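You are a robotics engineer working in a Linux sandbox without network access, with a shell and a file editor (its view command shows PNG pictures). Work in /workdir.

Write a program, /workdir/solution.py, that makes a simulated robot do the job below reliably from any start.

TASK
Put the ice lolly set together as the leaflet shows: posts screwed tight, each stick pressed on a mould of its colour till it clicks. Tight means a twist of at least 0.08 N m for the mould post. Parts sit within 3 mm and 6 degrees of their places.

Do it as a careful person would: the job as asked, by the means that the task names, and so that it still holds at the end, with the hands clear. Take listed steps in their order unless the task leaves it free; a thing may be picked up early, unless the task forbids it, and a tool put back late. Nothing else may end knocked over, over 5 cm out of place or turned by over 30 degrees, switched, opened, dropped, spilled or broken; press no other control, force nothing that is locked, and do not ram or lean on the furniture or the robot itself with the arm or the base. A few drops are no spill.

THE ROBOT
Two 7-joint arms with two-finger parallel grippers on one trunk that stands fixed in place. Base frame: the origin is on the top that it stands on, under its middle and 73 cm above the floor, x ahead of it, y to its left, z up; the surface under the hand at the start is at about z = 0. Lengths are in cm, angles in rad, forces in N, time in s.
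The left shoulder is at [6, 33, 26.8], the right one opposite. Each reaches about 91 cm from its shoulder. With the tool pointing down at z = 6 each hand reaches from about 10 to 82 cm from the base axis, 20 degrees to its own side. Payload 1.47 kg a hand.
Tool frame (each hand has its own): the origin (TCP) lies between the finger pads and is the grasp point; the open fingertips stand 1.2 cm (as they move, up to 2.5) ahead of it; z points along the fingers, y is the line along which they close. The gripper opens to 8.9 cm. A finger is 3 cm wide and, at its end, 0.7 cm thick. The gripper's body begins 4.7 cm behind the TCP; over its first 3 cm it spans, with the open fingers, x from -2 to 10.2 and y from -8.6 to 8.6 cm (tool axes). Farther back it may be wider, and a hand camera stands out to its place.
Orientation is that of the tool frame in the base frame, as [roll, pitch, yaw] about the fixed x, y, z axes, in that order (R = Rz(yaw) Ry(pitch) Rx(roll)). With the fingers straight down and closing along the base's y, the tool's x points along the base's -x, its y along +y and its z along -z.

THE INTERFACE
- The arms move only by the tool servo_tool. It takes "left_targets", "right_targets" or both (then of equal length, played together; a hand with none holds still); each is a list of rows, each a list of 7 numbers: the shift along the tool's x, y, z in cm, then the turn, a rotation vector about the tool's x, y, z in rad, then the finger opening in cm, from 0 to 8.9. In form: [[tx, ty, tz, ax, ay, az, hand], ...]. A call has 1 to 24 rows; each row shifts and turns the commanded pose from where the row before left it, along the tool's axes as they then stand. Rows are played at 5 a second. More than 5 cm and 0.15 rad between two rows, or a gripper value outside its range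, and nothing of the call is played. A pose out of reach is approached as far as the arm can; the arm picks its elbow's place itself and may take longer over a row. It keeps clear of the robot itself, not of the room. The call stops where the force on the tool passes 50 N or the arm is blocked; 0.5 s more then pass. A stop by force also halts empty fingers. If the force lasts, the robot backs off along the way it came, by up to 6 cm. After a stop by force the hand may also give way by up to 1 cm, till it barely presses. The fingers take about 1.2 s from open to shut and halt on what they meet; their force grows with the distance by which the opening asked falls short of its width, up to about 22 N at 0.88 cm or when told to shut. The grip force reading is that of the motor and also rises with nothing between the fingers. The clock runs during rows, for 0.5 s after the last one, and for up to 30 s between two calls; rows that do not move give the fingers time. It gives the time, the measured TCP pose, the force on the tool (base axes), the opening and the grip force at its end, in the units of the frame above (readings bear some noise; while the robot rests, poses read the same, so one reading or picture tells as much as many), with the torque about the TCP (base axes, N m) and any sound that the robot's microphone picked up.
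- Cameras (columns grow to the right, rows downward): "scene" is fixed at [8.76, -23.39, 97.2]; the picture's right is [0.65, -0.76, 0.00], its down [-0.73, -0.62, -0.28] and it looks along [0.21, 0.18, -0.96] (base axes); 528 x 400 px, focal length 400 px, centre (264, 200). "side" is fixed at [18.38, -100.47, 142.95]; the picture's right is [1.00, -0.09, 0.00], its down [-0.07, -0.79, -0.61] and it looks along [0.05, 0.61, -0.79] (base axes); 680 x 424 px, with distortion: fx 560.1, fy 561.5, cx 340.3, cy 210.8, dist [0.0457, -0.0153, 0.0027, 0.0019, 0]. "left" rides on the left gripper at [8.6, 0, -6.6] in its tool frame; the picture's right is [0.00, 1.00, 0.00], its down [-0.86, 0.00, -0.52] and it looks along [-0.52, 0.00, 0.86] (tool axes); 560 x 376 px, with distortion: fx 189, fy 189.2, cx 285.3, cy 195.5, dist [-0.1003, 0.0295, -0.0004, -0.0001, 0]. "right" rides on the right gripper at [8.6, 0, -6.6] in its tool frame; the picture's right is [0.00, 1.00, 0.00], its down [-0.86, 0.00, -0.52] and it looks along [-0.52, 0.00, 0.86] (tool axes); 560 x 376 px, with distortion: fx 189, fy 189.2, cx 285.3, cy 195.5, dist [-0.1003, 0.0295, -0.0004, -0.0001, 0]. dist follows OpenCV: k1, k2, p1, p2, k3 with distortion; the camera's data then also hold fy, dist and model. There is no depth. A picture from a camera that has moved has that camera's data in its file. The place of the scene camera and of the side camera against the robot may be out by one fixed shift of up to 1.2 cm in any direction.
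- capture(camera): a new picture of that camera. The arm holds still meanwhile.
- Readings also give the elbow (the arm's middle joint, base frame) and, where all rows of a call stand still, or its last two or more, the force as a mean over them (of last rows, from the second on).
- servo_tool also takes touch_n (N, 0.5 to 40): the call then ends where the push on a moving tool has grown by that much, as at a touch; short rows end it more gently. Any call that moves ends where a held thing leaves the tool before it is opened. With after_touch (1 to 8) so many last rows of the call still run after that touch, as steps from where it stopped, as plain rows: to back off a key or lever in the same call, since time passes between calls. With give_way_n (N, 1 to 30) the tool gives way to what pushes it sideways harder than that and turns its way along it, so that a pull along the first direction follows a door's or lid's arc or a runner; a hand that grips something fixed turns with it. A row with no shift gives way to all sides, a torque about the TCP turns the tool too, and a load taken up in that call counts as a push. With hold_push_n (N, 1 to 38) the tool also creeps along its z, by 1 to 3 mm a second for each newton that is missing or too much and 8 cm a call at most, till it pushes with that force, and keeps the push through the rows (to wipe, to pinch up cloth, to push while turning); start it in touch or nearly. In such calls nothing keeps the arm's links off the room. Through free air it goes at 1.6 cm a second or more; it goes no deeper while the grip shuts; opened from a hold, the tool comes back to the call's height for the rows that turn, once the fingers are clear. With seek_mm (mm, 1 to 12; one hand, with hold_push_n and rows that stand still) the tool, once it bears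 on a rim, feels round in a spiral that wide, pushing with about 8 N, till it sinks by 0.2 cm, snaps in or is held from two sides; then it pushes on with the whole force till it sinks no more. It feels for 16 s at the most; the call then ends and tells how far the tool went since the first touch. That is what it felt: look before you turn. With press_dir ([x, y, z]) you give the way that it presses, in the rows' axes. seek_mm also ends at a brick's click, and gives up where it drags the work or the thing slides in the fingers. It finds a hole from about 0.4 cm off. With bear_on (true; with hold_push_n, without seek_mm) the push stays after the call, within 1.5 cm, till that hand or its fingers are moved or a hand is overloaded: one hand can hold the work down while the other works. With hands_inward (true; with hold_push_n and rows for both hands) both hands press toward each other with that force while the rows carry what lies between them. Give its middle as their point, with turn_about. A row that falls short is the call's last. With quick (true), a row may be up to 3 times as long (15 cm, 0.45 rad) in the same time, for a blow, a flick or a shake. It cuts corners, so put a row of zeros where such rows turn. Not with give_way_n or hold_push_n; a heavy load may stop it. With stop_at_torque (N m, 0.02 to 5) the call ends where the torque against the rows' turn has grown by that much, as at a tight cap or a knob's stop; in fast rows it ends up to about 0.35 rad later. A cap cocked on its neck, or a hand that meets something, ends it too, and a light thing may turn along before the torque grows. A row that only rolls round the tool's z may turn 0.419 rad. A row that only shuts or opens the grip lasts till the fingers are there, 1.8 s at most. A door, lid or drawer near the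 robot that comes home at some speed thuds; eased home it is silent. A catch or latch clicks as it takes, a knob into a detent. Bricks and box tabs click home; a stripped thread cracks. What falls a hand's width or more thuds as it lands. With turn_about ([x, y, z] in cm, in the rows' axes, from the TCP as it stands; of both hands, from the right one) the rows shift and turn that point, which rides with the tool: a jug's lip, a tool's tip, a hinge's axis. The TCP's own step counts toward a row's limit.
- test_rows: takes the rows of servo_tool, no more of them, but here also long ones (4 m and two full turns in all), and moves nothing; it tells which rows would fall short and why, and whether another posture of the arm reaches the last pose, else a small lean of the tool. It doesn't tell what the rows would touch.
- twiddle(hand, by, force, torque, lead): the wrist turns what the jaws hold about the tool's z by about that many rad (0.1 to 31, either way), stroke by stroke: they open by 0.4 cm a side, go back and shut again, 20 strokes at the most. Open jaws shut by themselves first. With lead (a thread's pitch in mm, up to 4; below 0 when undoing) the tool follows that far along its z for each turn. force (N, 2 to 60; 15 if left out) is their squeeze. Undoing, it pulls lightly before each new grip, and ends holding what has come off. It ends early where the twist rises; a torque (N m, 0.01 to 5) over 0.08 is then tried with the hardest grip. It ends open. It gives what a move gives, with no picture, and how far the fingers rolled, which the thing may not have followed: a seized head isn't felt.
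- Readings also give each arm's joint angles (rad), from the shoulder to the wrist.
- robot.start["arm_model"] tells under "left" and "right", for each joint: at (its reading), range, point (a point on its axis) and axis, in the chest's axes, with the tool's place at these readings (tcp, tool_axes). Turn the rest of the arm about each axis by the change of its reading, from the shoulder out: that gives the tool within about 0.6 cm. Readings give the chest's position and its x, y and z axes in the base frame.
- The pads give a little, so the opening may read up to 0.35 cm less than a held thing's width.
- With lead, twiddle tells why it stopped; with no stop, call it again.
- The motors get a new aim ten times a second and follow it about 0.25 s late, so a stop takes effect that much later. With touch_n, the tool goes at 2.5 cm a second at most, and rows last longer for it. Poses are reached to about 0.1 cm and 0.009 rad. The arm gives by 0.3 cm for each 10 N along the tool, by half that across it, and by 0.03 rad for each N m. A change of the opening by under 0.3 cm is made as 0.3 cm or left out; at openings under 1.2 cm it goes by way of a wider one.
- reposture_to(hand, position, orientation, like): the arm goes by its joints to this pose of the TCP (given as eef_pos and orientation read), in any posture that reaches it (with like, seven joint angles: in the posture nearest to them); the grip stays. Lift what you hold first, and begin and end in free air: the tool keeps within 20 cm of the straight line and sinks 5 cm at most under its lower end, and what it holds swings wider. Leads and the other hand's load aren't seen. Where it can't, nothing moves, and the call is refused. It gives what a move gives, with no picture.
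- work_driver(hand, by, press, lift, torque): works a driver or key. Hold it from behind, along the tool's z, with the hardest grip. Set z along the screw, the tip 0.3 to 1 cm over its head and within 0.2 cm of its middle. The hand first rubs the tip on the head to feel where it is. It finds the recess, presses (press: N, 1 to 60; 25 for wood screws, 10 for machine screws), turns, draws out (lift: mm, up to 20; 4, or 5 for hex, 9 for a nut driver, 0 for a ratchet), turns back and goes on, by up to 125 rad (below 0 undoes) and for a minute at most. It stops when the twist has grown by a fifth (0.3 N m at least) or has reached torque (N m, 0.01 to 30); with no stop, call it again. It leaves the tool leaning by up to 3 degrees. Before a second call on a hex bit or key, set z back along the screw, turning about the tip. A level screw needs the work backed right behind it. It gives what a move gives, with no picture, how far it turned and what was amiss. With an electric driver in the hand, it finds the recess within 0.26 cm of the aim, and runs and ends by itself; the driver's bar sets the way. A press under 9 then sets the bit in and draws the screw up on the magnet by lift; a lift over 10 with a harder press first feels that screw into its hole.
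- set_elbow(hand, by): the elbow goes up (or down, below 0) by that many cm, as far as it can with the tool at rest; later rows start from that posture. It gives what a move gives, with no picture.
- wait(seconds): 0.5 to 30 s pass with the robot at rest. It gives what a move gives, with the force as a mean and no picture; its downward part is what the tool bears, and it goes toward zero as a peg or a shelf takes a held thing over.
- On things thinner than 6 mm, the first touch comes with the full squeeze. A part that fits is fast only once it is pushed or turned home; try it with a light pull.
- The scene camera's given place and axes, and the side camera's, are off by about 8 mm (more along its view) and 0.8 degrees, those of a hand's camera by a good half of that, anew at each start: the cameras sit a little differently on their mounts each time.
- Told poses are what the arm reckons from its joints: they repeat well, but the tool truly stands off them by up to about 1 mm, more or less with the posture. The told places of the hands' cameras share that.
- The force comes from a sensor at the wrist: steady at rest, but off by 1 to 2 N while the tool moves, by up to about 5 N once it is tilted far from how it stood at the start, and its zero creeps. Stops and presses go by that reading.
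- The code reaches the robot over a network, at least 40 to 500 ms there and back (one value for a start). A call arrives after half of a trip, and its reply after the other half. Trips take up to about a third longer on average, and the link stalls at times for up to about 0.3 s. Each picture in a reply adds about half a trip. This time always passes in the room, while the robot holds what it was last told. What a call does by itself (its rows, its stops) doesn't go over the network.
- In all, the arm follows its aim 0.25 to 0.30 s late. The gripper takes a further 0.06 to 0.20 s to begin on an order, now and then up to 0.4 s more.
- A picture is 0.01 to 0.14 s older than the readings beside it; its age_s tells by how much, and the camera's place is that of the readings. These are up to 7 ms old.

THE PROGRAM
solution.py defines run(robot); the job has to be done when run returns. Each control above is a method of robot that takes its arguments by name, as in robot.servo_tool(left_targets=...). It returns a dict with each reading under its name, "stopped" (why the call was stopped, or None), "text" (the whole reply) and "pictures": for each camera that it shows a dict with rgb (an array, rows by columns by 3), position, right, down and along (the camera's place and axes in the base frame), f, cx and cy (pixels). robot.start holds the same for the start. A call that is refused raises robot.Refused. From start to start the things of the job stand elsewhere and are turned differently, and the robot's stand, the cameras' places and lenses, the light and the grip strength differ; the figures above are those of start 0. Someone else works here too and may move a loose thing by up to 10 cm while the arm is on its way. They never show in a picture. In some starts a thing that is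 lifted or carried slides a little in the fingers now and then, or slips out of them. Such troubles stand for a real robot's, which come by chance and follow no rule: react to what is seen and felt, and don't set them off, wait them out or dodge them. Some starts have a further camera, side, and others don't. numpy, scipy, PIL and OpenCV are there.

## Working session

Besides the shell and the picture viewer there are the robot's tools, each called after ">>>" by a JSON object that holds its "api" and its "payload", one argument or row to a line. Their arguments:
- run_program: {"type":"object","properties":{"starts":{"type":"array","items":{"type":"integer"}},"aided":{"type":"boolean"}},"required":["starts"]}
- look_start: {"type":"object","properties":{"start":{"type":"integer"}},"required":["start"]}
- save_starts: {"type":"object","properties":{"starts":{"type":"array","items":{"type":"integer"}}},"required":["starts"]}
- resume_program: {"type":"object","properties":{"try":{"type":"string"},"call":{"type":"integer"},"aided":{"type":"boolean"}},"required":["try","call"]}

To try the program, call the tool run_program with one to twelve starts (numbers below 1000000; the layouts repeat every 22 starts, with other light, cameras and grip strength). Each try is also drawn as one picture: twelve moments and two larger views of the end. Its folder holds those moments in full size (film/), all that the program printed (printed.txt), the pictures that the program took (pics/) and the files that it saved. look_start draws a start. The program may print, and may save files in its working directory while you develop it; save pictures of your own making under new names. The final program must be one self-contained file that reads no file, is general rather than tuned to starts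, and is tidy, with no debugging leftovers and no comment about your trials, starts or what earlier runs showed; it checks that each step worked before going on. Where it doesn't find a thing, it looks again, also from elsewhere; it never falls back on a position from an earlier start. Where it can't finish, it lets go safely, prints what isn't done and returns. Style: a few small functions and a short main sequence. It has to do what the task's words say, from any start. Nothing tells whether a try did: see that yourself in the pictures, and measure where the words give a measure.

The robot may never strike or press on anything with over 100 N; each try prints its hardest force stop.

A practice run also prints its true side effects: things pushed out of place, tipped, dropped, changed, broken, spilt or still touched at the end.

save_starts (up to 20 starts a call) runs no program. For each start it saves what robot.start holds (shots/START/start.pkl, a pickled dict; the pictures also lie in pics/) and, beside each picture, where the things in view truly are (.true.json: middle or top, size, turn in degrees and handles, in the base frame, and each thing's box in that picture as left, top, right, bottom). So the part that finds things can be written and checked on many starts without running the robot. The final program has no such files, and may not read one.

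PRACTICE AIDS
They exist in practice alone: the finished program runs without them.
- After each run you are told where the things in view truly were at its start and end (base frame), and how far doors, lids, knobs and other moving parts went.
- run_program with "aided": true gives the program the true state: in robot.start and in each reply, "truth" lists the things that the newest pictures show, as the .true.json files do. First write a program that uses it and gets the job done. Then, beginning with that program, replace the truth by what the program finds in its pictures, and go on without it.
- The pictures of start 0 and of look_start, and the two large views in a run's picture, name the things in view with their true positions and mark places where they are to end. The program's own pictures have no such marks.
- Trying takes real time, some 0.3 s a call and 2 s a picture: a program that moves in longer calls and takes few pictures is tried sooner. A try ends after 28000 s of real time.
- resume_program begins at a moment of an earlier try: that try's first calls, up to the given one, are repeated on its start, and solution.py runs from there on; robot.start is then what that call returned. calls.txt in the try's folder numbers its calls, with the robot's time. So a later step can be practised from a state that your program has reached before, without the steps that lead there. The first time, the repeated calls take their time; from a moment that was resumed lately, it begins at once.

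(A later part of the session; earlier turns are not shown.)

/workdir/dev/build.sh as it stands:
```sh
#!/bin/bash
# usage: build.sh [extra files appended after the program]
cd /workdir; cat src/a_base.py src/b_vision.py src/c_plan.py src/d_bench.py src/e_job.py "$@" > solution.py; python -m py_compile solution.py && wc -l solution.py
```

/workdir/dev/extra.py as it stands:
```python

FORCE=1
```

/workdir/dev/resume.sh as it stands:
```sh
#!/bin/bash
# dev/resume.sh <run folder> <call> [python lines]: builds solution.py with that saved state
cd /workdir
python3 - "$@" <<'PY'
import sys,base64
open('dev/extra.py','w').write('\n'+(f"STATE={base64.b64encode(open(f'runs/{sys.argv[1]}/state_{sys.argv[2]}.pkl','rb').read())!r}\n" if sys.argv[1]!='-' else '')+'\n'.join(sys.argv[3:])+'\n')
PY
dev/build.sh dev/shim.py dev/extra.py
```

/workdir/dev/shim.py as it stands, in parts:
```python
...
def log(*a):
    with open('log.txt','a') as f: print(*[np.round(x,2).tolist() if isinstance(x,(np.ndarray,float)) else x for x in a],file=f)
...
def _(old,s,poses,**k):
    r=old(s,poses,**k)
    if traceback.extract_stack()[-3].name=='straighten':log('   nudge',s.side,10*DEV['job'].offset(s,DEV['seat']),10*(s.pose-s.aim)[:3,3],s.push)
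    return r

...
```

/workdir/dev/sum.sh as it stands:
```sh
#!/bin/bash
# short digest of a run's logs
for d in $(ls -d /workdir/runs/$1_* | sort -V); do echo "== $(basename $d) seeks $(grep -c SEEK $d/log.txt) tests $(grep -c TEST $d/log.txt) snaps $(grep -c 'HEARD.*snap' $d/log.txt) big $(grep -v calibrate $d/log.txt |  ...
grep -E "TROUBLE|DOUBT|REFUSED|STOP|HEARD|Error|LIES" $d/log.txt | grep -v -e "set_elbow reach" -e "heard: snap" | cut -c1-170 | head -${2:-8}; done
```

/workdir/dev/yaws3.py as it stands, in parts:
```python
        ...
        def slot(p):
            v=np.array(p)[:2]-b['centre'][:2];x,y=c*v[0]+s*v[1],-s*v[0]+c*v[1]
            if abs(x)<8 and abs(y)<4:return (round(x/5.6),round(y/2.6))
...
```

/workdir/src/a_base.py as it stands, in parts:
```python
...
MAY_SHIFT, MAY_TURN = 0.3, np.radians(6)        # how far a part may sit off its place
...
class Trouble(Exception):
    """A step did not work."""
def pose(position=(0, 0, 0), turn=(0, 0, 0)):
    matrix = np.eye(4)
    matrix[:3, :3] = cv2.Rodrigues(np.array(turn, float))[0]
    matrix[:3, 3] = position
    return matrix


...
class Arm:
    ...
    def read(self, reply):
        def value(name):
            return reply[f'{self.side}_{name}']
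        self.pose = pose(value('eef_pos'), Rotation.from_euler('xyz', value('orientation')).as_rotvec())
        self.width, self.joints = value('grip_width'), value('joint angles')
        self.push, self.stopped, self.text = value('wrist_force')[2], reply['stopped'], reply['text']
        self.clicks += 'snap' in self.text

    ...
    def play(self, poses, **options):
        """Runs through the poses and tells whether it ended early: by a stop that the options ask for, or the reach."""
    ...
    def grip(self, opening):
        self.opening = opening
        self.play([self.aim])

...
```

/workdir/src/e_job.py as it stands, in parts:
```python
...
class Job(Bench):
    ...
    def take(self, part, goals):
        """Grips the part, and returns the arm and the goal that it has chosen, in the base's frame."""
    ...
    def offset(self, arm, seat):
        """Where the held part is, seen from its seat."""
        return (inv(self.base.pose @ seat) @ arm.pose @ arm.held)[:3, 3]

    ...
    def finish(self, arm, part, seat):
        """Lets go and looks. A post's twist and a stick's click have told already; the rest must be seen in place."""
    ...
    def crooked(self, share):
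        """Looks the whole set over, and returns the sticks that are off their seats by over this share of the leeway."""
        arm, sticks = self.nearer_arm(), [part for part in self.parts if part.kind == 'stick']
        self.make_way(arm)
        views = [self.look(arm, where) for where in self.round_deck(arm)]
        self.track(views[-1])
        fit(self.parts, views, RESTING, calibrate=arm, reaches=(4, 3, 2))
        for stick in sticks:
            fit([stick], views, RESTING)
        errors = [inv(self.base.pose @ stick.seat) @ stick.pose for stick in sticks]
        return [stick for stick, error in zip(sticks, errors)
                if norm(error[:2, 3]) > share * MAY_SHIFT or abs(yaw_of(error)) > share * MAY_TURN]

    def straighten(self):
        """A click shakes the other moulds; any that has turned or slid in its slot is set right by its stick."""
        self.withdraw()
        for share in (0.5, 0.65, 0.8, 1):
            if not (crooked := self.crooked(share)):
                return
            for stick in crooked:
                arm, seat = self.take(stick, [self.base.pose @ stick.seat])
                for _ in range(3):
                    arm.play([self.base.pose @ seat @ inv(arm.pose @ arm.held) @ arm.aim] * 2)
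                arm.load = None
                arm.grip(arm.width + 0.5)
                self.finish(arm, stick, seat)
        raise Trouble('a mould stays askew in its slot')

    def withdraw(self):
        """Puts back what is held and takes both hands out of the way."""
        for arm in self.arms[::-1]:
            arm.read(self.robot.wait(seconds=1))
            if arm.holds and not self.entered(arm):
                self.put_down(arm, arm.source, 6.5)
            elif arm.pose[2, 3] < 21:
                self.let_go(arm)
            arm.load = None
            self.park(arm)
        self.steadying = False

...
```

>>> {"api": "run_program", "payload": {
  "starts": [237,234,230],
  "aided": true
}}

```text
start 237: the program ran to its end; ended at 953 s after 588 calls; force stops 0; side effects: none; picture: runs/078_start237/film.png
truly, at the start (base frame, cm): mould base middle [24.6, 2.4, 1.0], turned -124.0 degrees; mould deck middle [43.8, 0.1, 2.2], turned -85.0 degrees; lolly mould middle [15.3, 24.3, 4.8], turned -105.0 degrees; lolly mould middle [23.4, 31.4, 4.8], turned -105.0 degrees; lolly mould middle [17.6, 32.9, 4.8], turned -105.0 degrees; lolly mould middle [26.8, 21.1, 4.8], turned -105.0 degrees; lolly mould middle [29.2, 29.8, 4.8], turned -105.0 degrees; lolly mould middle [21.0, 22.7, 4.8], turned -105.0 degrees; mould post middle [39.5, 20.1, 3.7], turned 106.0 degrees; mould post middle [42.9, -20.7, 3.7], turned 77.0 degrees; lolly stick middle [30.0, -25.8, 5.9], turned -97.0 degrees; lolly stick middle [22.9, -34.0, 5.9], turned -97.0 degrees; lolly stick middle [28.9, -34.7, 5.9], turned -97.0 degrees; lolly stick middle [18.1, -24.3, 5.9], turned -97.0 degrees; lolly stick middle [17.0, -33.2, 5.9], turned -97.0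 degrees; lolly stick middle [24.1, -25.0, 5.9], turned -97.0 degrees
truly, at the end (base frame, cm): mould base middle [25.1, 3.0, 1.0], turned -117.0 degrees; mould deck middle [25.1, 2.9, 7.2], turned -118.0 degrees; lolly mould middle [25.4, 9.2, 5.6], turned -119.0 degrees; lolly mould middle [29.9, 6.7, 5.6], turned -118.0 degrees; lolly mould middle [27.3, 1.6, 5.6], turned -120.0 degrees; lolly mould middle [22.8, 4.2, 5.6], turned -118.0 degrees; lolly mould middle [20.2, -0.9, 5.6], turned -117.0 degrees; lolly mould middle [24.7, -3.4, 5.6], turned -117.0 degrees; mould post middle [29.7, 11.8, 4.5], turned 103.0 degrees; mould post middle [20.6, -5.9, 4.5], turned 99.0 degrees; lolly stick middle [30.0, 6.8, 9.3], turned -118.0 degrees; lolly stick middle [25.4, 9.2, 9.4], turned 62.0 degrees; lolly stick middle [27.3, 1.7, 9.3], turned -118.0 degrees; lolly stick middle [22.8, 4.3, 9.3], turned 62.0 degrees; lolly stick middle [24.7, -3.4, 9.3], turned -117.0 degrees; lolly stick middle [20.3, -0.8, 9.3], turned -118.0 degrees

start 234: the program ran to its end; ended at 986 s after 572 calls; force stops 0; side effects: none; picture: runs/078_start234/film.png
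truly, at the start (base frame, cm): mould base middle [29.4, 0.5, 1.0], turned -92.0 degrees; mould deck middle [43.0, -1.0, 2.2], turned -90.0 degrees; lolly mould middle [19.1, 20.5, 4.8], turned -100.0 degrees; lolly mould middle [26.6, 28.3, 4.8], turned -100.0 degrees; lolly mould middle [20.7, 29.4, 4.8], turned -100.0 degrees; lolly mould middle [30.9, 18.4, 4.8], turned -100.0 degrees; lolly mould middle [32.5, 27.2, 4.8], turned -100.0 degrees; lolly mould middle [25.0, 19.5, 4.8], turned -100.0 degrees; mould post middle [47.1, 16.9, 3.7], turned 62.0 degrees; mould post middle [35.5, -15.6, 3.7], turned 101.0 degrees; lolly stick middle [33.1, -22.2, 5.9], turned -80.0 degrees; lolly stick middle [28.8, -32.1, 5.9], turned -80.0 degrees; lolly stick middle [34.7, -31.1, 5.9], turned -80.0 degrees; lolly stick middle [21.3, -24.3, 5.9], turned -80.0 degrees; lolly stick middle [22.9, -33.2, 5.9], turned -80.0 degrees; lolly stick middle [27.2, -23.3, 5.9], turned -80.0 degrees
truly, at the end (base frame, cm): mould base middle [30.6, 0.4, 1.0], turned -87.0 degrees; mould deck middle [30.5, 0.4, 7.2], turned -87.0 degrees; lolly mould middle [32.8, 6.1, 5.6], turned -87.0 degrees; lolly mould middle [27.6, 5.8, 5.6], turned -88.0 degrees; lolly mould middle [33.1, 0.6, 5.6], turned -87.0 degrees; lolly mould middle [27.9, 0.4, 5.6], turned -87.0 degrees; lolly mould middle [28.2, -5.3, 5.6], turned -86.0 degrees; lolly mould middle [33.4, -5.0, 5.6], turned -87.0 degrees; mould post middle [30.0, 10.3, 4.5], turned 27.0 degrees; mould post middle [31.1, -9.5, 4.5], turned 103.0 degrees; lolly stick middle [27.6, 5.9, 9.3], turned -87.0 degrees; lolly stick middle [32.8, 6.1, 9.3], turned -88.0 degrees; lolly stick middle [27.9, 0.3, 9.3], turned -87.0 degrees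; lolly stick middle [33.1, 0.7, 9.3], turned -87.0 degrees; lolly stick middle [33.4, -5.0, 9.3], turned -87.0 degrees; lolly stick middle [28.2, -5.2, 9.3], turned -87.0 degrees

start 230: the program ran to its end; ended at 956 s after 563 calls; force stops 0; side effects: none; picture: runs/078_start230/film.png
truly, at the start (base frame, cm): mould base middle [22.5, -35.3, 1.0], turned -94.0 degrees; mould deck middle [37.3, -36.0, 2.2], turned -87.0 degrees; lolly mould middle [15.7, -16.1, 4.8], turned -87.0 degrees; lolly mould middle [21.3, -6.9, 4.8], turned -87.0 degrees; lolly mould middle [15.3, -7.1, 4.8], turned -87.0 degrees; lolly mould middle [27.7, -15.6, 4.8], turned -87.0 degrees; lolly mould middle [27.3, -6.6, 4.8], turned -87.0 degrees; lolly mould middle [21.7, -15.9, 4.8], turned -87.0 degrees; mould post middle [39.5, -15.7, 3.7], turned 108.0 degrees; mould post middle [35.6, -56.0, 3.7], turned 92.0 degrees; lolly stick middle [17.1, -55.3, 5.9], turned -98.0 degrees; lolly stick middle [9.9, -63.4, 5.9], turned -98.0 degrees; lolly stick middle [15.9, -64.2, 5.9], turned -98.0 degrees; lolly stick middle [5.2, -53.7, 5.9], turned -98.0 degrees; lolly stick middle [4.0, -62.6, 5.9], turned -98.0 degrees; lolly stick middle [11.1, -54.5, 5.9], turned -98.0 degrees
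truly, at the end (base frame, cm): mould base middle [25.0, -34.6, 1.0], turned -90.0 degrees; mould deck middle [25.1, -34.7, 7.2], turned -90.0 degrees; lolly mould middle [27.7, -29.1, 5.6], turned -90.0 degrees; lolly mould middle [22.4, -29.1, 5.6], turned -90.0 degrees; lolly mould middle [27.7, -34.8, 5.6], turned -90.0 degrees; lolly mould middle [22.6, -34.7, 5.6], turned -90.0 degrees; lolly mould middle [22.5, -40.2, 5.6], turned -90.0 degrees; lolly mould middle [27.7, -40.3, 5.6], turned -90.0 degrees; mould post middle [25.0, -24.7, 4.5], turned 117.0 degrees; mould post middle [25.0, -44.5, 4.5], turned 88.0 degrees; lolly stick middle [27.7, -29.1, 9.3], turned -90.0 degrees; lolly stick middle [22.4, -29.0, 9.3], turned -90.0 degrees; lolly stick middle [27.7, -34.7, 9.3], turned -90.0 degrees; lolly stick middle [22.6, -34.6, 9.3], turned -91.0 degrees; lolly stick middle [27.7, -40.2, 9.3], turned -90.0 degrees; lolly stick middle [22.5, -40.1, 9.3], turned -90.0 degrees
```

```bash
cd /workdir && dev/build.sh && dev/sum.sh 078; for d in runs/078_*; do echo "=== $d"; sed -n '/CROOKED/,$p' $d/log.txt | grep -E "CROOKED|seen|nudge|plan|TROUBLE|END" | cut -c1-130; done
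```

```text
1290 solution.py
== 078_start230 seeks 0 tests 0 snaps 6 big 25 screwed 18.91,18.93 END 956.1 cpu 24.0 []
   DOUBT 19 e [0.18, 0.17, -0.03, 0.52, 0.0]
== 078_start234 seeks 1 tests 0 snaps 6 big 5 screwed 18.76,18.86 END 985.6 cpu 25.15 []
   DOUBT 18 e [0.17, 0.07, 0.01, -0.5, 0.0]
== 078_start237 seeks 3 tests 0 snaps 6 big 4 screwed 18.88,18.81 END 952.7 cpu 32.56 []
   DOUBT 18 e [0.08, -0.01, 0.01, -0.16, 0.0]
   DOUBT 20 e [0.05, 0.04, 0.03, 0.31, 0.0]
   DOUBT 28 e [0.06, 0.03, -0.06, 0.28, 0.0]
   DOUBT 31 e [-0.07, -0.02, -0.06, 0.25, 0.0]
   DOUBT 33 e [-0.02, 0.05, -0.06, 0.46, 0.0]
   DOUBT 54 e [-0.03, -0.13, -0.05, 0.3, 0.0]
   DOUBT 64 e [0.06, -0.14, -0.06, 0.53, 0.0]
   DOUBT 86 e [-0.07, 0.03, 0.01, -0.81, 0.0]
=== runs/078_start230
  CROOKED 6 
     * seen -0.1 -0.2 -1.2  true +1.1 -1.4 -1,-1 
     * seen +0.6 -0.8 +0.5  true +1.9 -0.4 -1,-1 
     * seen -0.7 -0.3 -0.3  true +0.9 -0.7 -1,+0 
     * seen +1.3 +0.3 -1.1  true +2.1 -0.7 +0,+0 
     * seen +1.1 -0.1 -0.6  true +1.9 -0.9 +0,+0 
     * seen +1.4 -0.3 -0.9  true +2.1 -0.9 +0,+0
  plan orange stick right 0.8 [22.16, 0.2, 13.07, -1.79, 0.0, 0.0] [22.15, 0.2, 13.07, -1.77, 0.0, 0.0]
   nudge right [-0.54, 0.02, -0.09] [-0.32, -0.35, 0.77] 0.7
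   nudge right [0.78, 0.04, -0.09] [-0.36, 0.61, 0.67] 0.9
   nudge right [-0.54, -0.36, 0.11] [0.01, 0.07, 0.79] 1.2
  plan orange stick right 0.8 [17.16, 0.28, 13.08, -1.83, 0.0, 0.0] [17.06, 0.27, 13.08, -1.84, 0.0, 0.0]
   nudge right [0.22, -0.21, -0.0] [-0.17, 0.35, 0.52] 0.7
   nudge right [0.22, -0.2, -0.0] [0.03, 0.56, 0.52] 0.5
   nudge right [-0.48, -0.1, -0.0] [0.14, 0.08, 0.52] 1.0
  plan yellow stick right 0.8 [16.51, -0.06, 13.06, 1.63, 0.0, 0.0] [16.48, -0.06, 13.06, 1.63, 0.0, 0.0]
   nudge right [0.92, -0.41, -0.04] [0.07, 0.99, 0.49] 1.6
   nudge right [-0.73, 0.58, 0.17] [-0.23, 0.35, 0.66] 0.8
   nudge right [-0.3, -0.02, -0.03] [0.07, 0.31, 0.63] 0.7
  plan yellow stick right 0.8 [21.67, -0.05, 13.06, 1.61, 0.0, 0.0] [21.71, -0.05, 13.06, 1.64, 0.0, 0.0]
   nudge right [0.27, -0.62, -0.1] [0.74, 0.27, 0.78] 1.3
   nudge right [0.04, 0.76, -0.2] [0.35, 0.57, 0.58] 1.3
   nudge right [-0.32, -0.38, -0.2] [0.46, 0.87, 0.38] 1.1
  plan purple stick right 0.8 [17.95, -0.4, 13.04, -1.18, 0.0, 0.0] [17.98, -0.4, 13.04, -1.16, 0.0, 0.0]
   nudge right [-0.3, -0.19, -0.04] [0.22, 0.02, 0.21] 0.8
   nudge right [0.43, 0.31, 0.56] [-0.09, 0.61, 0.77] 1.0
   nudge right [0.1, -0.19, 0.06] [0.1, 0.71, 0.83] 1.0
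  plan purple stick right 0.8 [22.81, -0.31, 13.04, 1.87, 0.0, 0.0] [22.82, -0.31, 13.05, 1.89, 0.0, 0.0]
   nudge right [0.12, -0.18, 0.26] [-0.06, 0.02, 0.09] 0.8
   nudge right [0.12, -0.18, 0.26] [0.2, -0.03, 0.35] 1.0
   nudge right [0.45, 0.43, 0.26] [-0.33, 0.42, 0.6] 1.0
  CROOKED 0 
       seen -0.5 +0.3 -1.0  true -1.0 -1.0 +0,+0 
       seen +0.6 +0.2 +2.3  true +0.0 -0.0 +0,+0 
       seen -0.2 -1.3 -1.1  true -0.0 -2.0 -1,+0 
       seen -0.3 -0.4 -1.2  true -1.0 -1.0 +0,+0 
       seen +1.2 -0.4 -1.4  true +1.0 -1.0 +0,+0 
       seen +0.3 +0.2 -0.5  true +0.0 -1.0 +0,+0
END 956.1 cpu 24.0 []
=== runs/078_start234
  CROOKED 6 
     * seen +1.3 +0.9 -1.2  true +0.9 +0.5 +0,+0 
     * seen +0.6 -0.6 +0.4  true -0.0 -0.4 +0,+0 
     * seen +0.7 +0.0 +0.0  true +0.7 -0.1 +1,+1 
     * seen -1.2 -0.3 -0.7  true -2.1 +0.2 +0,+0 
     * seen -0.5 -0.6 -1.9  true -1.2 -0.5 +0,+0 
     * seen -0.2 +0.2 -1.0  true -1.4 -0.6 +0,+0
  plan orange stick left 0.8 [38.0, -0.79, 13.09, -0.75, 0.0, -0.0] [38.15, -0.79, 13.09, -0.73, 0.0, -0.0]
   nudge left [-0.13, -0.37, 0.0] [0.3, -0.33, 0.09] 0.9
   nudge left [0.22, -0.08, 0.01] [0.42, -0.72, 0.09] 1.4
   nudge left [0.3, 0.12, 0.0] [0.55, -1.01, 0.1] 0.9
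  plan orange stick left 0.8 [34.93, -0.9, 13.1, -0.61, 0.0, 0.0] [34.94, -0.9, 13.1, -0.61, 0.0, 0.0]
   nudge left [-0.18, 0.33, -0.02] [0.47, 0.37, -0.07] 0.8
   nudge left [-0.09, 0.25, -0.02] [0.79, 0.48, -0.09] 1.0
   nudge left [0.56, -0.4, 0.08] [0.33, -0.11, -0.01] 0.7
  plan yellow stick left 0.8 [42.44, -0.88, 13.09, -0.64, 0.0, -0.0] [42.5, -0.88, 13.1, -0.64, 0.0, -0.0]
   nudge left [0.72, 0.6, -0.02] [0.49, -0.36, 0.21] 0.7
   nudge left [0.09, 0.23, -0.02] [0.73, -0.44, 0.19] 0.7
   nudge left [0.09, 0.23, -0.02] [0.96, -0.52, 0.17] 0.7
  plan yellow stick left 0.8 [39.74, -0.98, 13.1, -0.54, 0.0, -0.0] [39.62, -0.98, 13.1, -0.53, 0.0, -0.0]
   nudge left [0.48, -0.19, 0.09] [-0.11, -0.24, 0.65] 0.6
   nudge left [0.48, -0.19, 0.09] [-0.28, -0.55, 0.74] 0.7
   nudge left [-0.31, 0.08, -0.01] [0.35, -0.56, 0.73] 1.1
  plan purple stick left 0.8 [44.41, -1.04, 13.09, -0.51, 0.0, -0.0] [44.33, -1.05, 13.09, -0.47, 0.0, -0.0]
   nudge left [-0.29, 0.68, 0.26] [0.33, 0.11, 0.9] 0.8
   nudge left [0.05, -0.34, 0.16] [-0.01, 0.13, 1.06] 0.6
   nudge left [0.16, -0.25, 0.16] [-0.24, 0.04, 1.22] 0.5
  plan purple stick left 0.8 [47.0, -0.95, 13.1, -0.59, 0.0, -0.0] [46.99, -0.95, 13.11, -0.57, 0.0, -0.0]
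   nudge left [0.5, -0.37, -0.11] [-0.19, -0.58, 0.15] 0.6
   nudge left [-0.25, 0.67, -0.21] [0.46, -0.3, -0.06] 0.9
   nudge left [0.21, -0.16, 0.69] [0.31, -0.51, 0.63] 0.4
  CROOKED 1 
       seen -0.6 +0.2 -0.4  true -0.5 -0.4 -1,+0 
       seen +0.9 +0.3 -0.1  true +0.7 +0.6 -1,-1 
     * seen +2.0 +0.6 -0.1  true +2.5 +0.8 +0,+0 
       seen +0.2 -0.7 -0.5  true +0.6 +0.0 +0,+0 
       seen +0.5 +0.0 -1.2  true +1.6 +1.3 +0,+1 
       seen +0.5 +0.5 -1.2  true +0.4 +1.3 +0,+0
  plan yellow stick left 0.8 [42.06, -0.87, 13.11, -0.65, 0.0, -0.0] [42.26, -0.87, 13.12, -0.65, 0.0, -0.0]
   nudge left [-0.55, -0.96, -0.12] [-0.58, -0.23, 0.35] 0.8
   nudge left [-0.14, 1.12, -0.22] [0.71, -0.2, 0.13] 0.6
   nudge left [-0.32, -0.47, -0.22] [0.4, -0.07, -0.09] 0.5
  CROOKED 0 
       seen -1.0 +0.3 -0.6  true -0.3 +0.5 -1,+0 
       seen -0.0 +0.3 +0.9  true +0.6 +0.6 +0,-1 
       seen +1.6 +0.5 -1.0  true +1.6 +0.5 +0,+0 
       seen +0.3 -0.7 -1.8  true +0.5 +0.7 +0,+0 
       seen +0.8 -0.1 -1.1  true +1.4 +0.7 +0,+1 
       seen +0.9 +0.7 -1.0  true +0.5 +0.7 +0,+0
END 985.6 cpu 25.15 []
=== runs/078_start237
  CROOKED 6 
     * seen +1.6 +0.1 -0.3  true +1.5 -0.7 -1,+0 
     * seen +1.1 -0.3 +5.1  true +0.9 -0.4 +2,+1 
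     * seen -0.5 -0.6 +1.1  true -0.4 -0.1 +0,+0 
     * seen +0.3 +0.5 -0.1  true -0.7 -0.8 +0,-2 
     * seen +1.1 -0.6 -0.8  true +0.2 -1.1 +0,+1 
     * seen -0.1 +0.2 +1.1  true -1.0 -0.1 +0,+0
  plan orange stick left 0.8 [35.47, -0.82, 13.05, -1.23, 0.0, 0.0] [35.54, -0.82, 13.05, -1.22, 0.0, 0.0]
   nudge left [0.57, -0.31, 0.13] [0.26, 0.26, 0.24] 0.3
   nudge left [-0.5, -0.19, 0.13] [0.16, -0.35, 0.37] 0.2
   nudge left [-0.46, -0.27, 0.13] [0.16, -0.96, 0.5] 0.2
  plan orange stick left 0.8 [30.66, -0.88, 13.07, -1.07, 0.0, 0.0] [30.68, -0.88, 13.07, -1.16, 0.0, 0.0]
   nudge left [-0.15, -0.05, -0.01] [-0.03, 0.33, 0.77] 0.5
   nudge left [0.1, 1.15, -0.01] [0.95, -0.28, 0.76] 0.5
   nudge left [-0.15, -0.15, -0.31] [0.74, 0.0, 0.46] 0.5
  plan yellow stick left 0.8 [33.38, -1.04, 13.08, -0.99, -0.0, 0.0] [33.3, -1.04, 13.08, -1.01, -0.0, 0.0]
   nudge left [0.36, 0.42, 0.16] [0.45, -0.13, 0.61] 0.4
   nudge left [0.14, -0.25, 0.16] [0.2, -0.06, 0.77] 0.2
   nudge left [0.14, -0.25, 0.16] [-0.06, 0.0, 0.93] 0.2
  plan yellow stick left 0.8 [37.7, -0.96, 13.08, 2.06, 0.0, -0.0] [37.76, -0.96, 13.08, 2.06, 0.0, -0.0]
   nudge left [0.89, -0.61, 0.01] [0.48, 0.26, 0.5] 0.4
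   nudge left [0.12, 0.19, -0.09] [0.28, 0.3, 0.41] 0.3
   nudge left [0.03, 0.01, -0.09] [0.09, 0.33, 0.32] 0.4
  plan purple stick left 0.8 [36.56, -1.16, 13.07, -0.9, -0.0, -0.0] [36.59, -1.17, 13.07, -0.88, -0.0, -0.0]
   nudge left [-0.07, -0.29, -0.03] [0.05, -0.19, 0.13] 0.6
   nudge left [-0.07, -0.29, -0.03] [0.28, -0.39, 0.1] 0.5
   nudge left [0.45, 0.48, 0.07] [-0.1, 0.31, 0.17] 0.1
  plan purple stick left 0.8 [40.75, -1.09, 13.08, 2.2, -0.0, -0.0] [40.76, -1.09, 13.08, 2.18, -0.0, -0.0]
   nudge left [0.59, -0.48, -0.01] [0.42, 0.17, -0.11] 0.5
   nudge left [-0.22, 0.0, 0.09] [0.28, -0.09, -0.02] 0.4
   nudge left [-0.22, 0.0, 0.09] [0.14, -0.36, 0.07] 0.6
  CROOKED 1 
       seen +0.6 +1.0 -0.8  true +0.5 +0.7 -1,-1 
       seen +1.4 +0.5 +2.2  true +0.8 +0.6 -1,-2 
       seen +1.1 +0.2 +0.4  true +1.3 +1.3 -1,-1 
       seen -0.6 +0.6 +1.1  true -0.8 +0.5 -1,-3 
     * seen +2.2 +0.2 -1.4  true +1.4 +0.7 -1,+0 
       seen -1.0 +0.3 +1.4  true -2.0 +0.3 +0,+0
  plan purple stick left 0.8 [36.47, -1.17, 13.07, 2.23, -0.0, -0.0] [36.63, -1.17, 13.07, 2.26, -0.0, -0.0]
   nudge left [-0.74, 0.24, -0.32] [-0.24, -0.73, 0.02] 0.4
   nudge left [0.61, 0.44, 0.58] [-0.19, -0.07, 0.6] 0.3
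   nudge left [-0.17, -0.96, -0.13] [0.66, -0.51, 0.48] 0.6
  CROOKED 0 
       seen +0.7 +1.1 -0.9  true +0.3 +0.2 -1,-1 
       seen +1.5 +0.4 +3.7  true +0.7 +0.1 -1,-2 
       seen +1.4 +0.3 -0.5  true +1.2 +0.8 -1,-1 
       seen -0.5 +1.0 +1.1  true -1.4 +0.9 -1,-3 
       seen +0.6 -0.8 -1.0  true +0.4 -0.2 -1,+0 
       seen -0.9 +0.5 +1.9  true -2.6 +0.7 +0,+0
END 952.7 cpu 32.56 []
```

```bash
cd /workdir && python - <<'EOF'
p='src/e_job.py'; s=open(p).read()
i=s.index('    def straighten(self):'); j=s.index('    def withdraw(self):')
s=s[:i]+'''    def set_right(self, stick):
        """Grips a stick that is on its mould, and eases both into the middle of their slot."""
        seen = stick.pose
        arm, seat = self.take(stick, [self.base.pose @ stick.seat])
        along = (inv(stick.pose) @ seen)[0, 3]      # along the pads, the look from all sides is the more exact one
        arm.held = arm.held @ pose((along * (abs(along) < MAY_SHIFT), 0, 0))
        for _ in range(5):
            arm.play([self.base.pose @ seat @ inv(arm.pose @ arm.held) @ arm.aim] * 2)
            if norm(self.offset(arm, seat)[:2]) < 0.04:
                break
        arm.load = None
        arm.grip(arm.width + 0.5)
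        self.finish(arm, stick, seat)

    def straighten(self):
        """A click shakes the other moulds; any that has turned or slid in its slot is set right."""
        self.withdraw()
        for share in (0.55, 0.7, 0.85, 1):
            if not (crooked := self.crooked(share)):
                return
            for stick in crooked:
                self.set_right(stick)
        raise Trouble('a mould stays askew in its slot')

'''+s[j:]
open(p,'w').write(s)
p='dev/shim.py'; s=open(p).read()
s=s.replace("name=='straighten':log('   nudge'","name=='set_right':log('   nudge'")
open(p,'w').write(s)
EOF
for d in runs/078_*; do echo $d $(ls $d/state_* | sort -V | tail -1); done; dev/resume.sh 078_start237 $(ls runs/078_start237/state_* | sort -V | tail -1 | sed 's/.*state_//;s/.pkl//') "FORCE=2"
```

```text
runs/078_start230 runs/078_start230/state_412.pkl
runs/078_start234 runs/078_start234/state_402.pkl
runs/078_start237 runs/078_start237/state_411.pkl
1499 solution.py
```

>>> {"api": "resume_program", "payload": {
  "try": "078_start237",
  "call": 411,
  "aided": true
}}

```text
start 237: the program ran to its end; ended at 1032 s after 243 calls; force stops 0; side effects: none; picture: runs/079_start237/film.png
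truly, at the start (base frame, cm): mould base middle [24.6, 2.4, 1.0], turned -124.0 degrees; mould deck middle [43.8, 0.1, 2.2], turned -85.0 degrees; lolly mould middle [15.3, 24.3, 4.8], turned -105.0 degrees; lolly mould middle [23.4, 31.4, 4.8], turned -105.0 degrees; lolly mould middle [17.6, 32.9, 4.8], turned -105.0 degrees; lolly mould middle [26.8, 21.1, 4.8], turned -105.0 degrees; lolly mould middle [29.2, 29.8, 4.8], turned -105.0 degrees; lolly mould middle [21.0, 22.7, 4.8], turned -105.0 degrees; mould post middle [39.5, 20.1, 3.7], turned 106.0 degrees; mould post middle [42.9, -20.7, 3.7], turned 77.0 degrees; lolly stick middle [30.0, -25.8, 5.9], turned -97.0 degrees; lolly stick middle [22.9, -34.0, 5.9], turned -97.0 degrees; lolly stick middle [28.9, -34.7, 5.9], turned -97.0 degrees; lolly stick middle [18.1, -24.3, 5.9], turned -97.0 degrees; lolly stick middle [17.0, -33.2, 5.9], turned -97.0 degrees; lolly stick middle [24.1, -25.0, 5.9], turned -97.0 degrees
truly, at the end (base frame, cm): mould base middle [25.3, 3.4, 1.0], turned -117.0 degrees; mould deck middle [25.3, 3.5, 7.2], turned -118.0 degrees; lolly mould middle [25.7, 9.7, 5.6], turned -119.0 degrees; lolly mould middle [30.2, 7.2, 5.6], turned -118.0 degrees; lolly mould middle [27.6, 2.2, 5.6], turned -121.0 degrees; lolly mould middle [22.9, 4.7, 5.6], turned -118.0 degrees; lolly mould middle [20.3, -0.3, 5.6], turned -118.0 degrees; lolly mould middle [24.9, -2.7, 5.6], turned -119.0 degrees; mould post middle [29.8, 12.2, 4.5], turned 103.0 degrees; mould post middle [20.8, -5.4, 4.5], turned 99.0 degrees; lolly stick middle [30.2, 7.3, 9.3], turned -118.0 degrees; lolly stick middle [25.7, 9.8, 9.4], turned 62.0 degrees; lolly stick middle [27.6, 2.2, 9.3], turned -119.0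 degrees; lolly stick middle [22.9, 4.7, 9.3], turned 62.0 degrees; lolly stick middle [24.9, -2.7, 9.3], turned -119.0 degrees; lolly stick middle [20.3, -0.2, 9.3], turned -119.0 degrees
```

```bash
cd /workdir && dev/resume.sh 078_start234 402 "FORCE=2"
```

```text
1499 solution.py
```

>>> {"api": "resume_program", "payload": {
  "try": "078_start234",
  "call": 402,
  "aided": true
}}

```text
start 234: the program ran to its end; ended at 1086 s after 245 calls; force stops 0; side effects: none; picture: runs/080_start234/film.png
truly, at the start (base frame, cm): mould base middle [29.4, 0.5, 1.0], turned -92.0 degrees; mould deck middle [43.0, -1.0, 2.2], turned -90.0 degrees; lolly mould middle [19.1, 20.5, 4.8], turned -100.0 degrees; lolly mould middle [26.6, 28.3, 4.8], turned -100.0 degrees; lolly mould middle [20.7, 29.4, 4.8], turned -100.0 degrees; lolly mould middle [30.9, 18.4, 4.8], turned -100.0 degrees; lolly mould middle [32.5, 27.2, 4.8], turned -100.0 degrees; lolly mould middle [25.0, 19.5, 4.8], turned -100.0 degrees; mould post middle [47.1, 16.9, 3.7], turned 62.0 degrees; mould post middle [35.5, -15.6, 3.7], turned 101.0 degrees; lolly stick middle [33.1, -22.2, 5.9], turned -80.0 degrees; lolly stick middle [28.8, -32.1, 5.9], turned -80.0 degrees; lolly stick middle [34.7, -31.1, 5.9], turned -80.0 degrees; lolly stick middle [21.3, -24.3, 5.9], turned -80.0 degrees; lolly stick middle [22.9, -33.2, 5.9], turned -80.0 degrees; lolly stick middle [27.2, -23.3, 5.9], turned -80.0 degrees
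truly, at the end (base frame, cm): mould base middle [30.5, 0.2, 1.0], turned -87.0 degrees; mould deck middle [30.5, 0.2, 7.2], turned -87.0 degrees; lolly mould middle [32.8, 5.8, 5.6], turned -87.0 degrees; lolly mould middle [27.5, 5.6, 5.6], turned -87.0 degrees; lolly mould middle [33.0, 0.2, 5.6], turned -87.0 degrees; lolly mould middle [27.8, 0.1, 5.6], turned -87.0 degrees; lolly mould middle [28.2, -5.5, 5.6], turned -86.0 degrees; lolly mould middle [33.3, -5.4, 5.6], turned -87.0 degrees; mould post middle [29.9, 10.1, 4.5], turned 28.0 degrees; mould post middle [31.1, -9.6, 4.5], turned 104.0 degrees; lolly stick middle [27.5, 5.6, 9.3], turned -87.0 degrees; lolly stick middle [32.8, 5.9, 9.3], turned -87.0 degrees; lolly stick middle [27.8, 0.0, 9.3], turned -87.0 degrees; lolly stick middle [33.0, 0.3, 9.3], turned -87.0 degrees; lolly stick middle [33.3, -5.4, 9.3], turned -87.0 degrees; lolly stick middle [28.2, -5.5, 9.3], turned -87.0 degrees
```

```bash
cd /workdir && dev/build.sh; for d in runs/079_* runs/080_*; do echo "=== $d"; grep -E "CROOKED|seen|TROUBLE|END|Error" $d/log.txt | cut -c1-130; done
```

```text
1299 solution.py
=== runs/079_start237
  CROOKED 6 
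     * seen +1.2 +0.6 -0.9  true +1.0 +0.2 -1,-1 
     * seen +1.3 -0.5 +5.1  true +0.9 -0.4 +2,+1 
     * seen -0.8 -0.6 +0.5  true -0.4 -0.1 +0,+0 
     * seen +0.4 +0.3 -0.0  true -0.7 -0.8 +0,-2 
     * seen +1.1 -0.7 -1.2  true +0.2 -1.1 +0,+1 
     * seen -0.1 +0.1 +1.0  true -1.0 -0.1 +0,+0
  CROOKED 6 
     * seen +0.2 +0.1 +0.0  true +0.1 -0.3 -1,-1 
     * seen +0.8 +0.1 +1.3  true +0.6 -0.4 -1,-2 
     * seen +0.8 -0.1 -0.2  true +0.2 -0.1 -1,-1 
     * seen -0.6 +0.0 -0.2  true -1.1 -0.4 -1,-3 
     * seen +0.1 +0.2 -1.7  true -0.6 +1.2 -1,+0 
     * seen -0.1 +0.9 +1.2  true -1.0 +1.3 -1,-1
  CROOKED 0 
       seen +0.3 +0.3 +0.3  true +1.0 +0.1 -1,-1 
       seen +1.7 -1.0 +2.1  true +2.8 -0.4 -1,-2 
       seen -0.1 +0.4 -0.4  true +0.6 +1.3 -1,-1 
       seen -0.5 -0.2 -1.5  true -0.2 +0.1 -2,-4 
       seen +0.1 +0.3 -1.7  true +1.2 +2.1 -2,-1 
       seen +0.1 +0.8 -0.2  true -0.1 +1.8 -2,-2
END 1031.6 cpu 16.87 []
=== runs/080_start234
  CROOKED 6 
     * seen +1.2 +0.6 -1.2  true +0.7 -0.1 -1,+0 
     * seen -0.1 -1.0 +0.2  true -1.0 -1.9 -1,-1 
     * seen +0.9 -0.1 +1.2  true +0.6 -0.4 +0,+0 
     * seen -1.1 -0.5 -1.8  true -2.0 -0.1 -1,-1 
     * seen -0.5 -0.8 -1.9  true -1.1 -0.5 -1,-1 
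     * seen -0.3 +0.3 -1.0  true -1.5 -0.6 -1,+0
  CROOKED 6 
     * seen +0.3 +0.0 -0.1  true -0.3 -0.1 -1,+0 
     * seen -0.1 +0.4 +0.3  true -0.8 +0.1 -1,-1 
     * seen +0.1 +0.6 -0.3  true -1.3 +0.7 -1,-1 
     * seen -0.3 +0.2 -1.3  true -0.9 +0.8 -1,-1 
     * seen -0.1 -0.2 -0.8  true -1.0 +1.5 -1,+0 
     * seen -0.2 +0.4 -0.1  true -1.4 +1.4 -1,+0
  CROOKED 0 
       seen -0.9 -0.2 -0.1  true -0.8 -0.4 +0,+0 
       seen -0.1 +0.2 +0.6  true -0.6 +0.7 +0,+0 
       seen +0.3 +0.4 -1.0  true -0.9 +1.0 +0,+0 
       seen -0.0 +0.2 -2.1  true -0.7 +1.1 +0,+0 
       seen +0.6 -0.8 -0.8  true +0.2 +0.4 +0,+1 
       seen -0.3 +0.6 -0.2  true -1.9 +1.5 +0,+0
END 1086.0 cpu 14.61 []
```

```bash
cd /workdir && python - <<'EOF'
p='src/e_job.py'; s=open(p).read()
s=s.replace("for share in (0.55, 0.7, 0.85, 1):","for share in (0.5, 0.65, 0.8, 1):")
s=s.replace('"""Looks the whole set over, and returns the sticks that are off their seats by over this share of the leeway."""','"""Looks the whole set over, and returns the sticks that are off by more than this share of what they may be."""')
open(p,'w').write(s)
EOF
dev/build.sh && awk 'length>120{print FILENAME": "FNR": "length}' solution.py; sed -n '/    def crooked/,$p' solution.py; cp -r src old/src_081; cp solution.py old/solution_081.py; md5sum solution.py
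```

```text
1299 solution.py
    def crooked(self, share):
        """Looks the whole set over, and returns the sticks that are off by more than this share of what they may be."""
        arm, sticks = self.nearer_arm(), [part for part in self.parts if part.kind == 'stick']
        self.make_way(arm)
        views = [self.look(arm, where) for where in self.round_deck(arm)]
        self.track(views[-1])
        fit(self.parts, views, RESTING, calibrate=arm, reaches=(4, 3, 2))
        for stick in sticks:
            fit([stick], views, RESTING)
        errors = [inv(self.base.pose @ stick.seat) @ stick.pose for stick in sticks]
        return [stick for stick, error in zip(sticks, errors)
                if norm(error[:2, 3]) > share * MAY_SHIFT or abs(yaw_of(error)) > share * MAY_TURN]

    def set_right(self, stick):
        """Grips a stick that is on its mould, and eases both into the middle of their slot."""
        seen = stick.pose
        arm, seat = self.take(stick, [self.base.pose @ stick.seat])
        along = (inv(stick.pose) @ seen)[0, 3]      # along the pads, the look from all sides is the more exact one
        arm.held = arm.held @ pose((along * (abs(along) < MAY_SHIFT), 0, 0))
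        for _ in range(5):
            arm.play([self.base.pose @ seat @ inv(arm.pose @ arm.held) @ arm.aim] * 2)
            if norm(self.offset(arm, seat)[:2]) < 0.04:
                break
        arm.load = None
        arm.grip(arm.width + 0.5)
        self.finish(arm, stick, seat)

    def straighten(self):
        """A click shakes the other moulds; any that has turned or slid in its slot is set right."""
        self.withdraw()
        for share in (0.5, 0.65, 0.8, 1):
            if not (crooked := self.crooked(share)):
                return
            for stick in crooked:
                self.set_right(stick)
        raise Trouble('a mould stays askew in its slot')

    def withdraw(self):
        """Puts back what is held and takes both hands out of the way."""
        for arm in self.arms[::-1]:
            arm.read(self.robot.wait(seconds=1))
            if arm.holds and not self.entered(arm):
                self.put_down(arm, arm.source, 6.5)
            elif arm.pose[2, 3] < 21:
                self.let_go(arm)
            arm.load = None
            self.park(arm)
        self.steadying = False

    def attempt(self, step, *arguments):
        """Does the step; after a mishap it looks the table over afresh and tries again."""
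        for _ in range(5):
            try:
                if self.lost:
                    self.withdraw()
                    self.survey()
                    self.lost = False
                return step(*arguments)
            except (Trouble, self.robot.Refused) as trouble:
                self.lost, why = True, trouble
        raise Trouble(why)

    def retire(self):
        """Ends the work with both hands empty and parked."""
        for _ in range(3):
            try:
                return self.withdraw()
            except (Trouble, self.robot.Refused) as trouble:
                why = trouble
        print(f'The hands are not parked, as {why}.')


def run(robot):
    job = Job(robot)
    try:
        job.attempt(job.slide_base)
        for kind in ('post', 'deck', 'mould', 'stick'):
            while job.loose(kind):
                job.attempt(job.mount, kind)
        job.attempt(job.straighten)
    except Trouble as why:
        print(f'Stopped, as {why}.', *(f'A {part} is not in place.' for part in job.parts if not part.placed))
    job.retire()
44b43c5742f18c1ac771b38150d26d8b  solution.py
```

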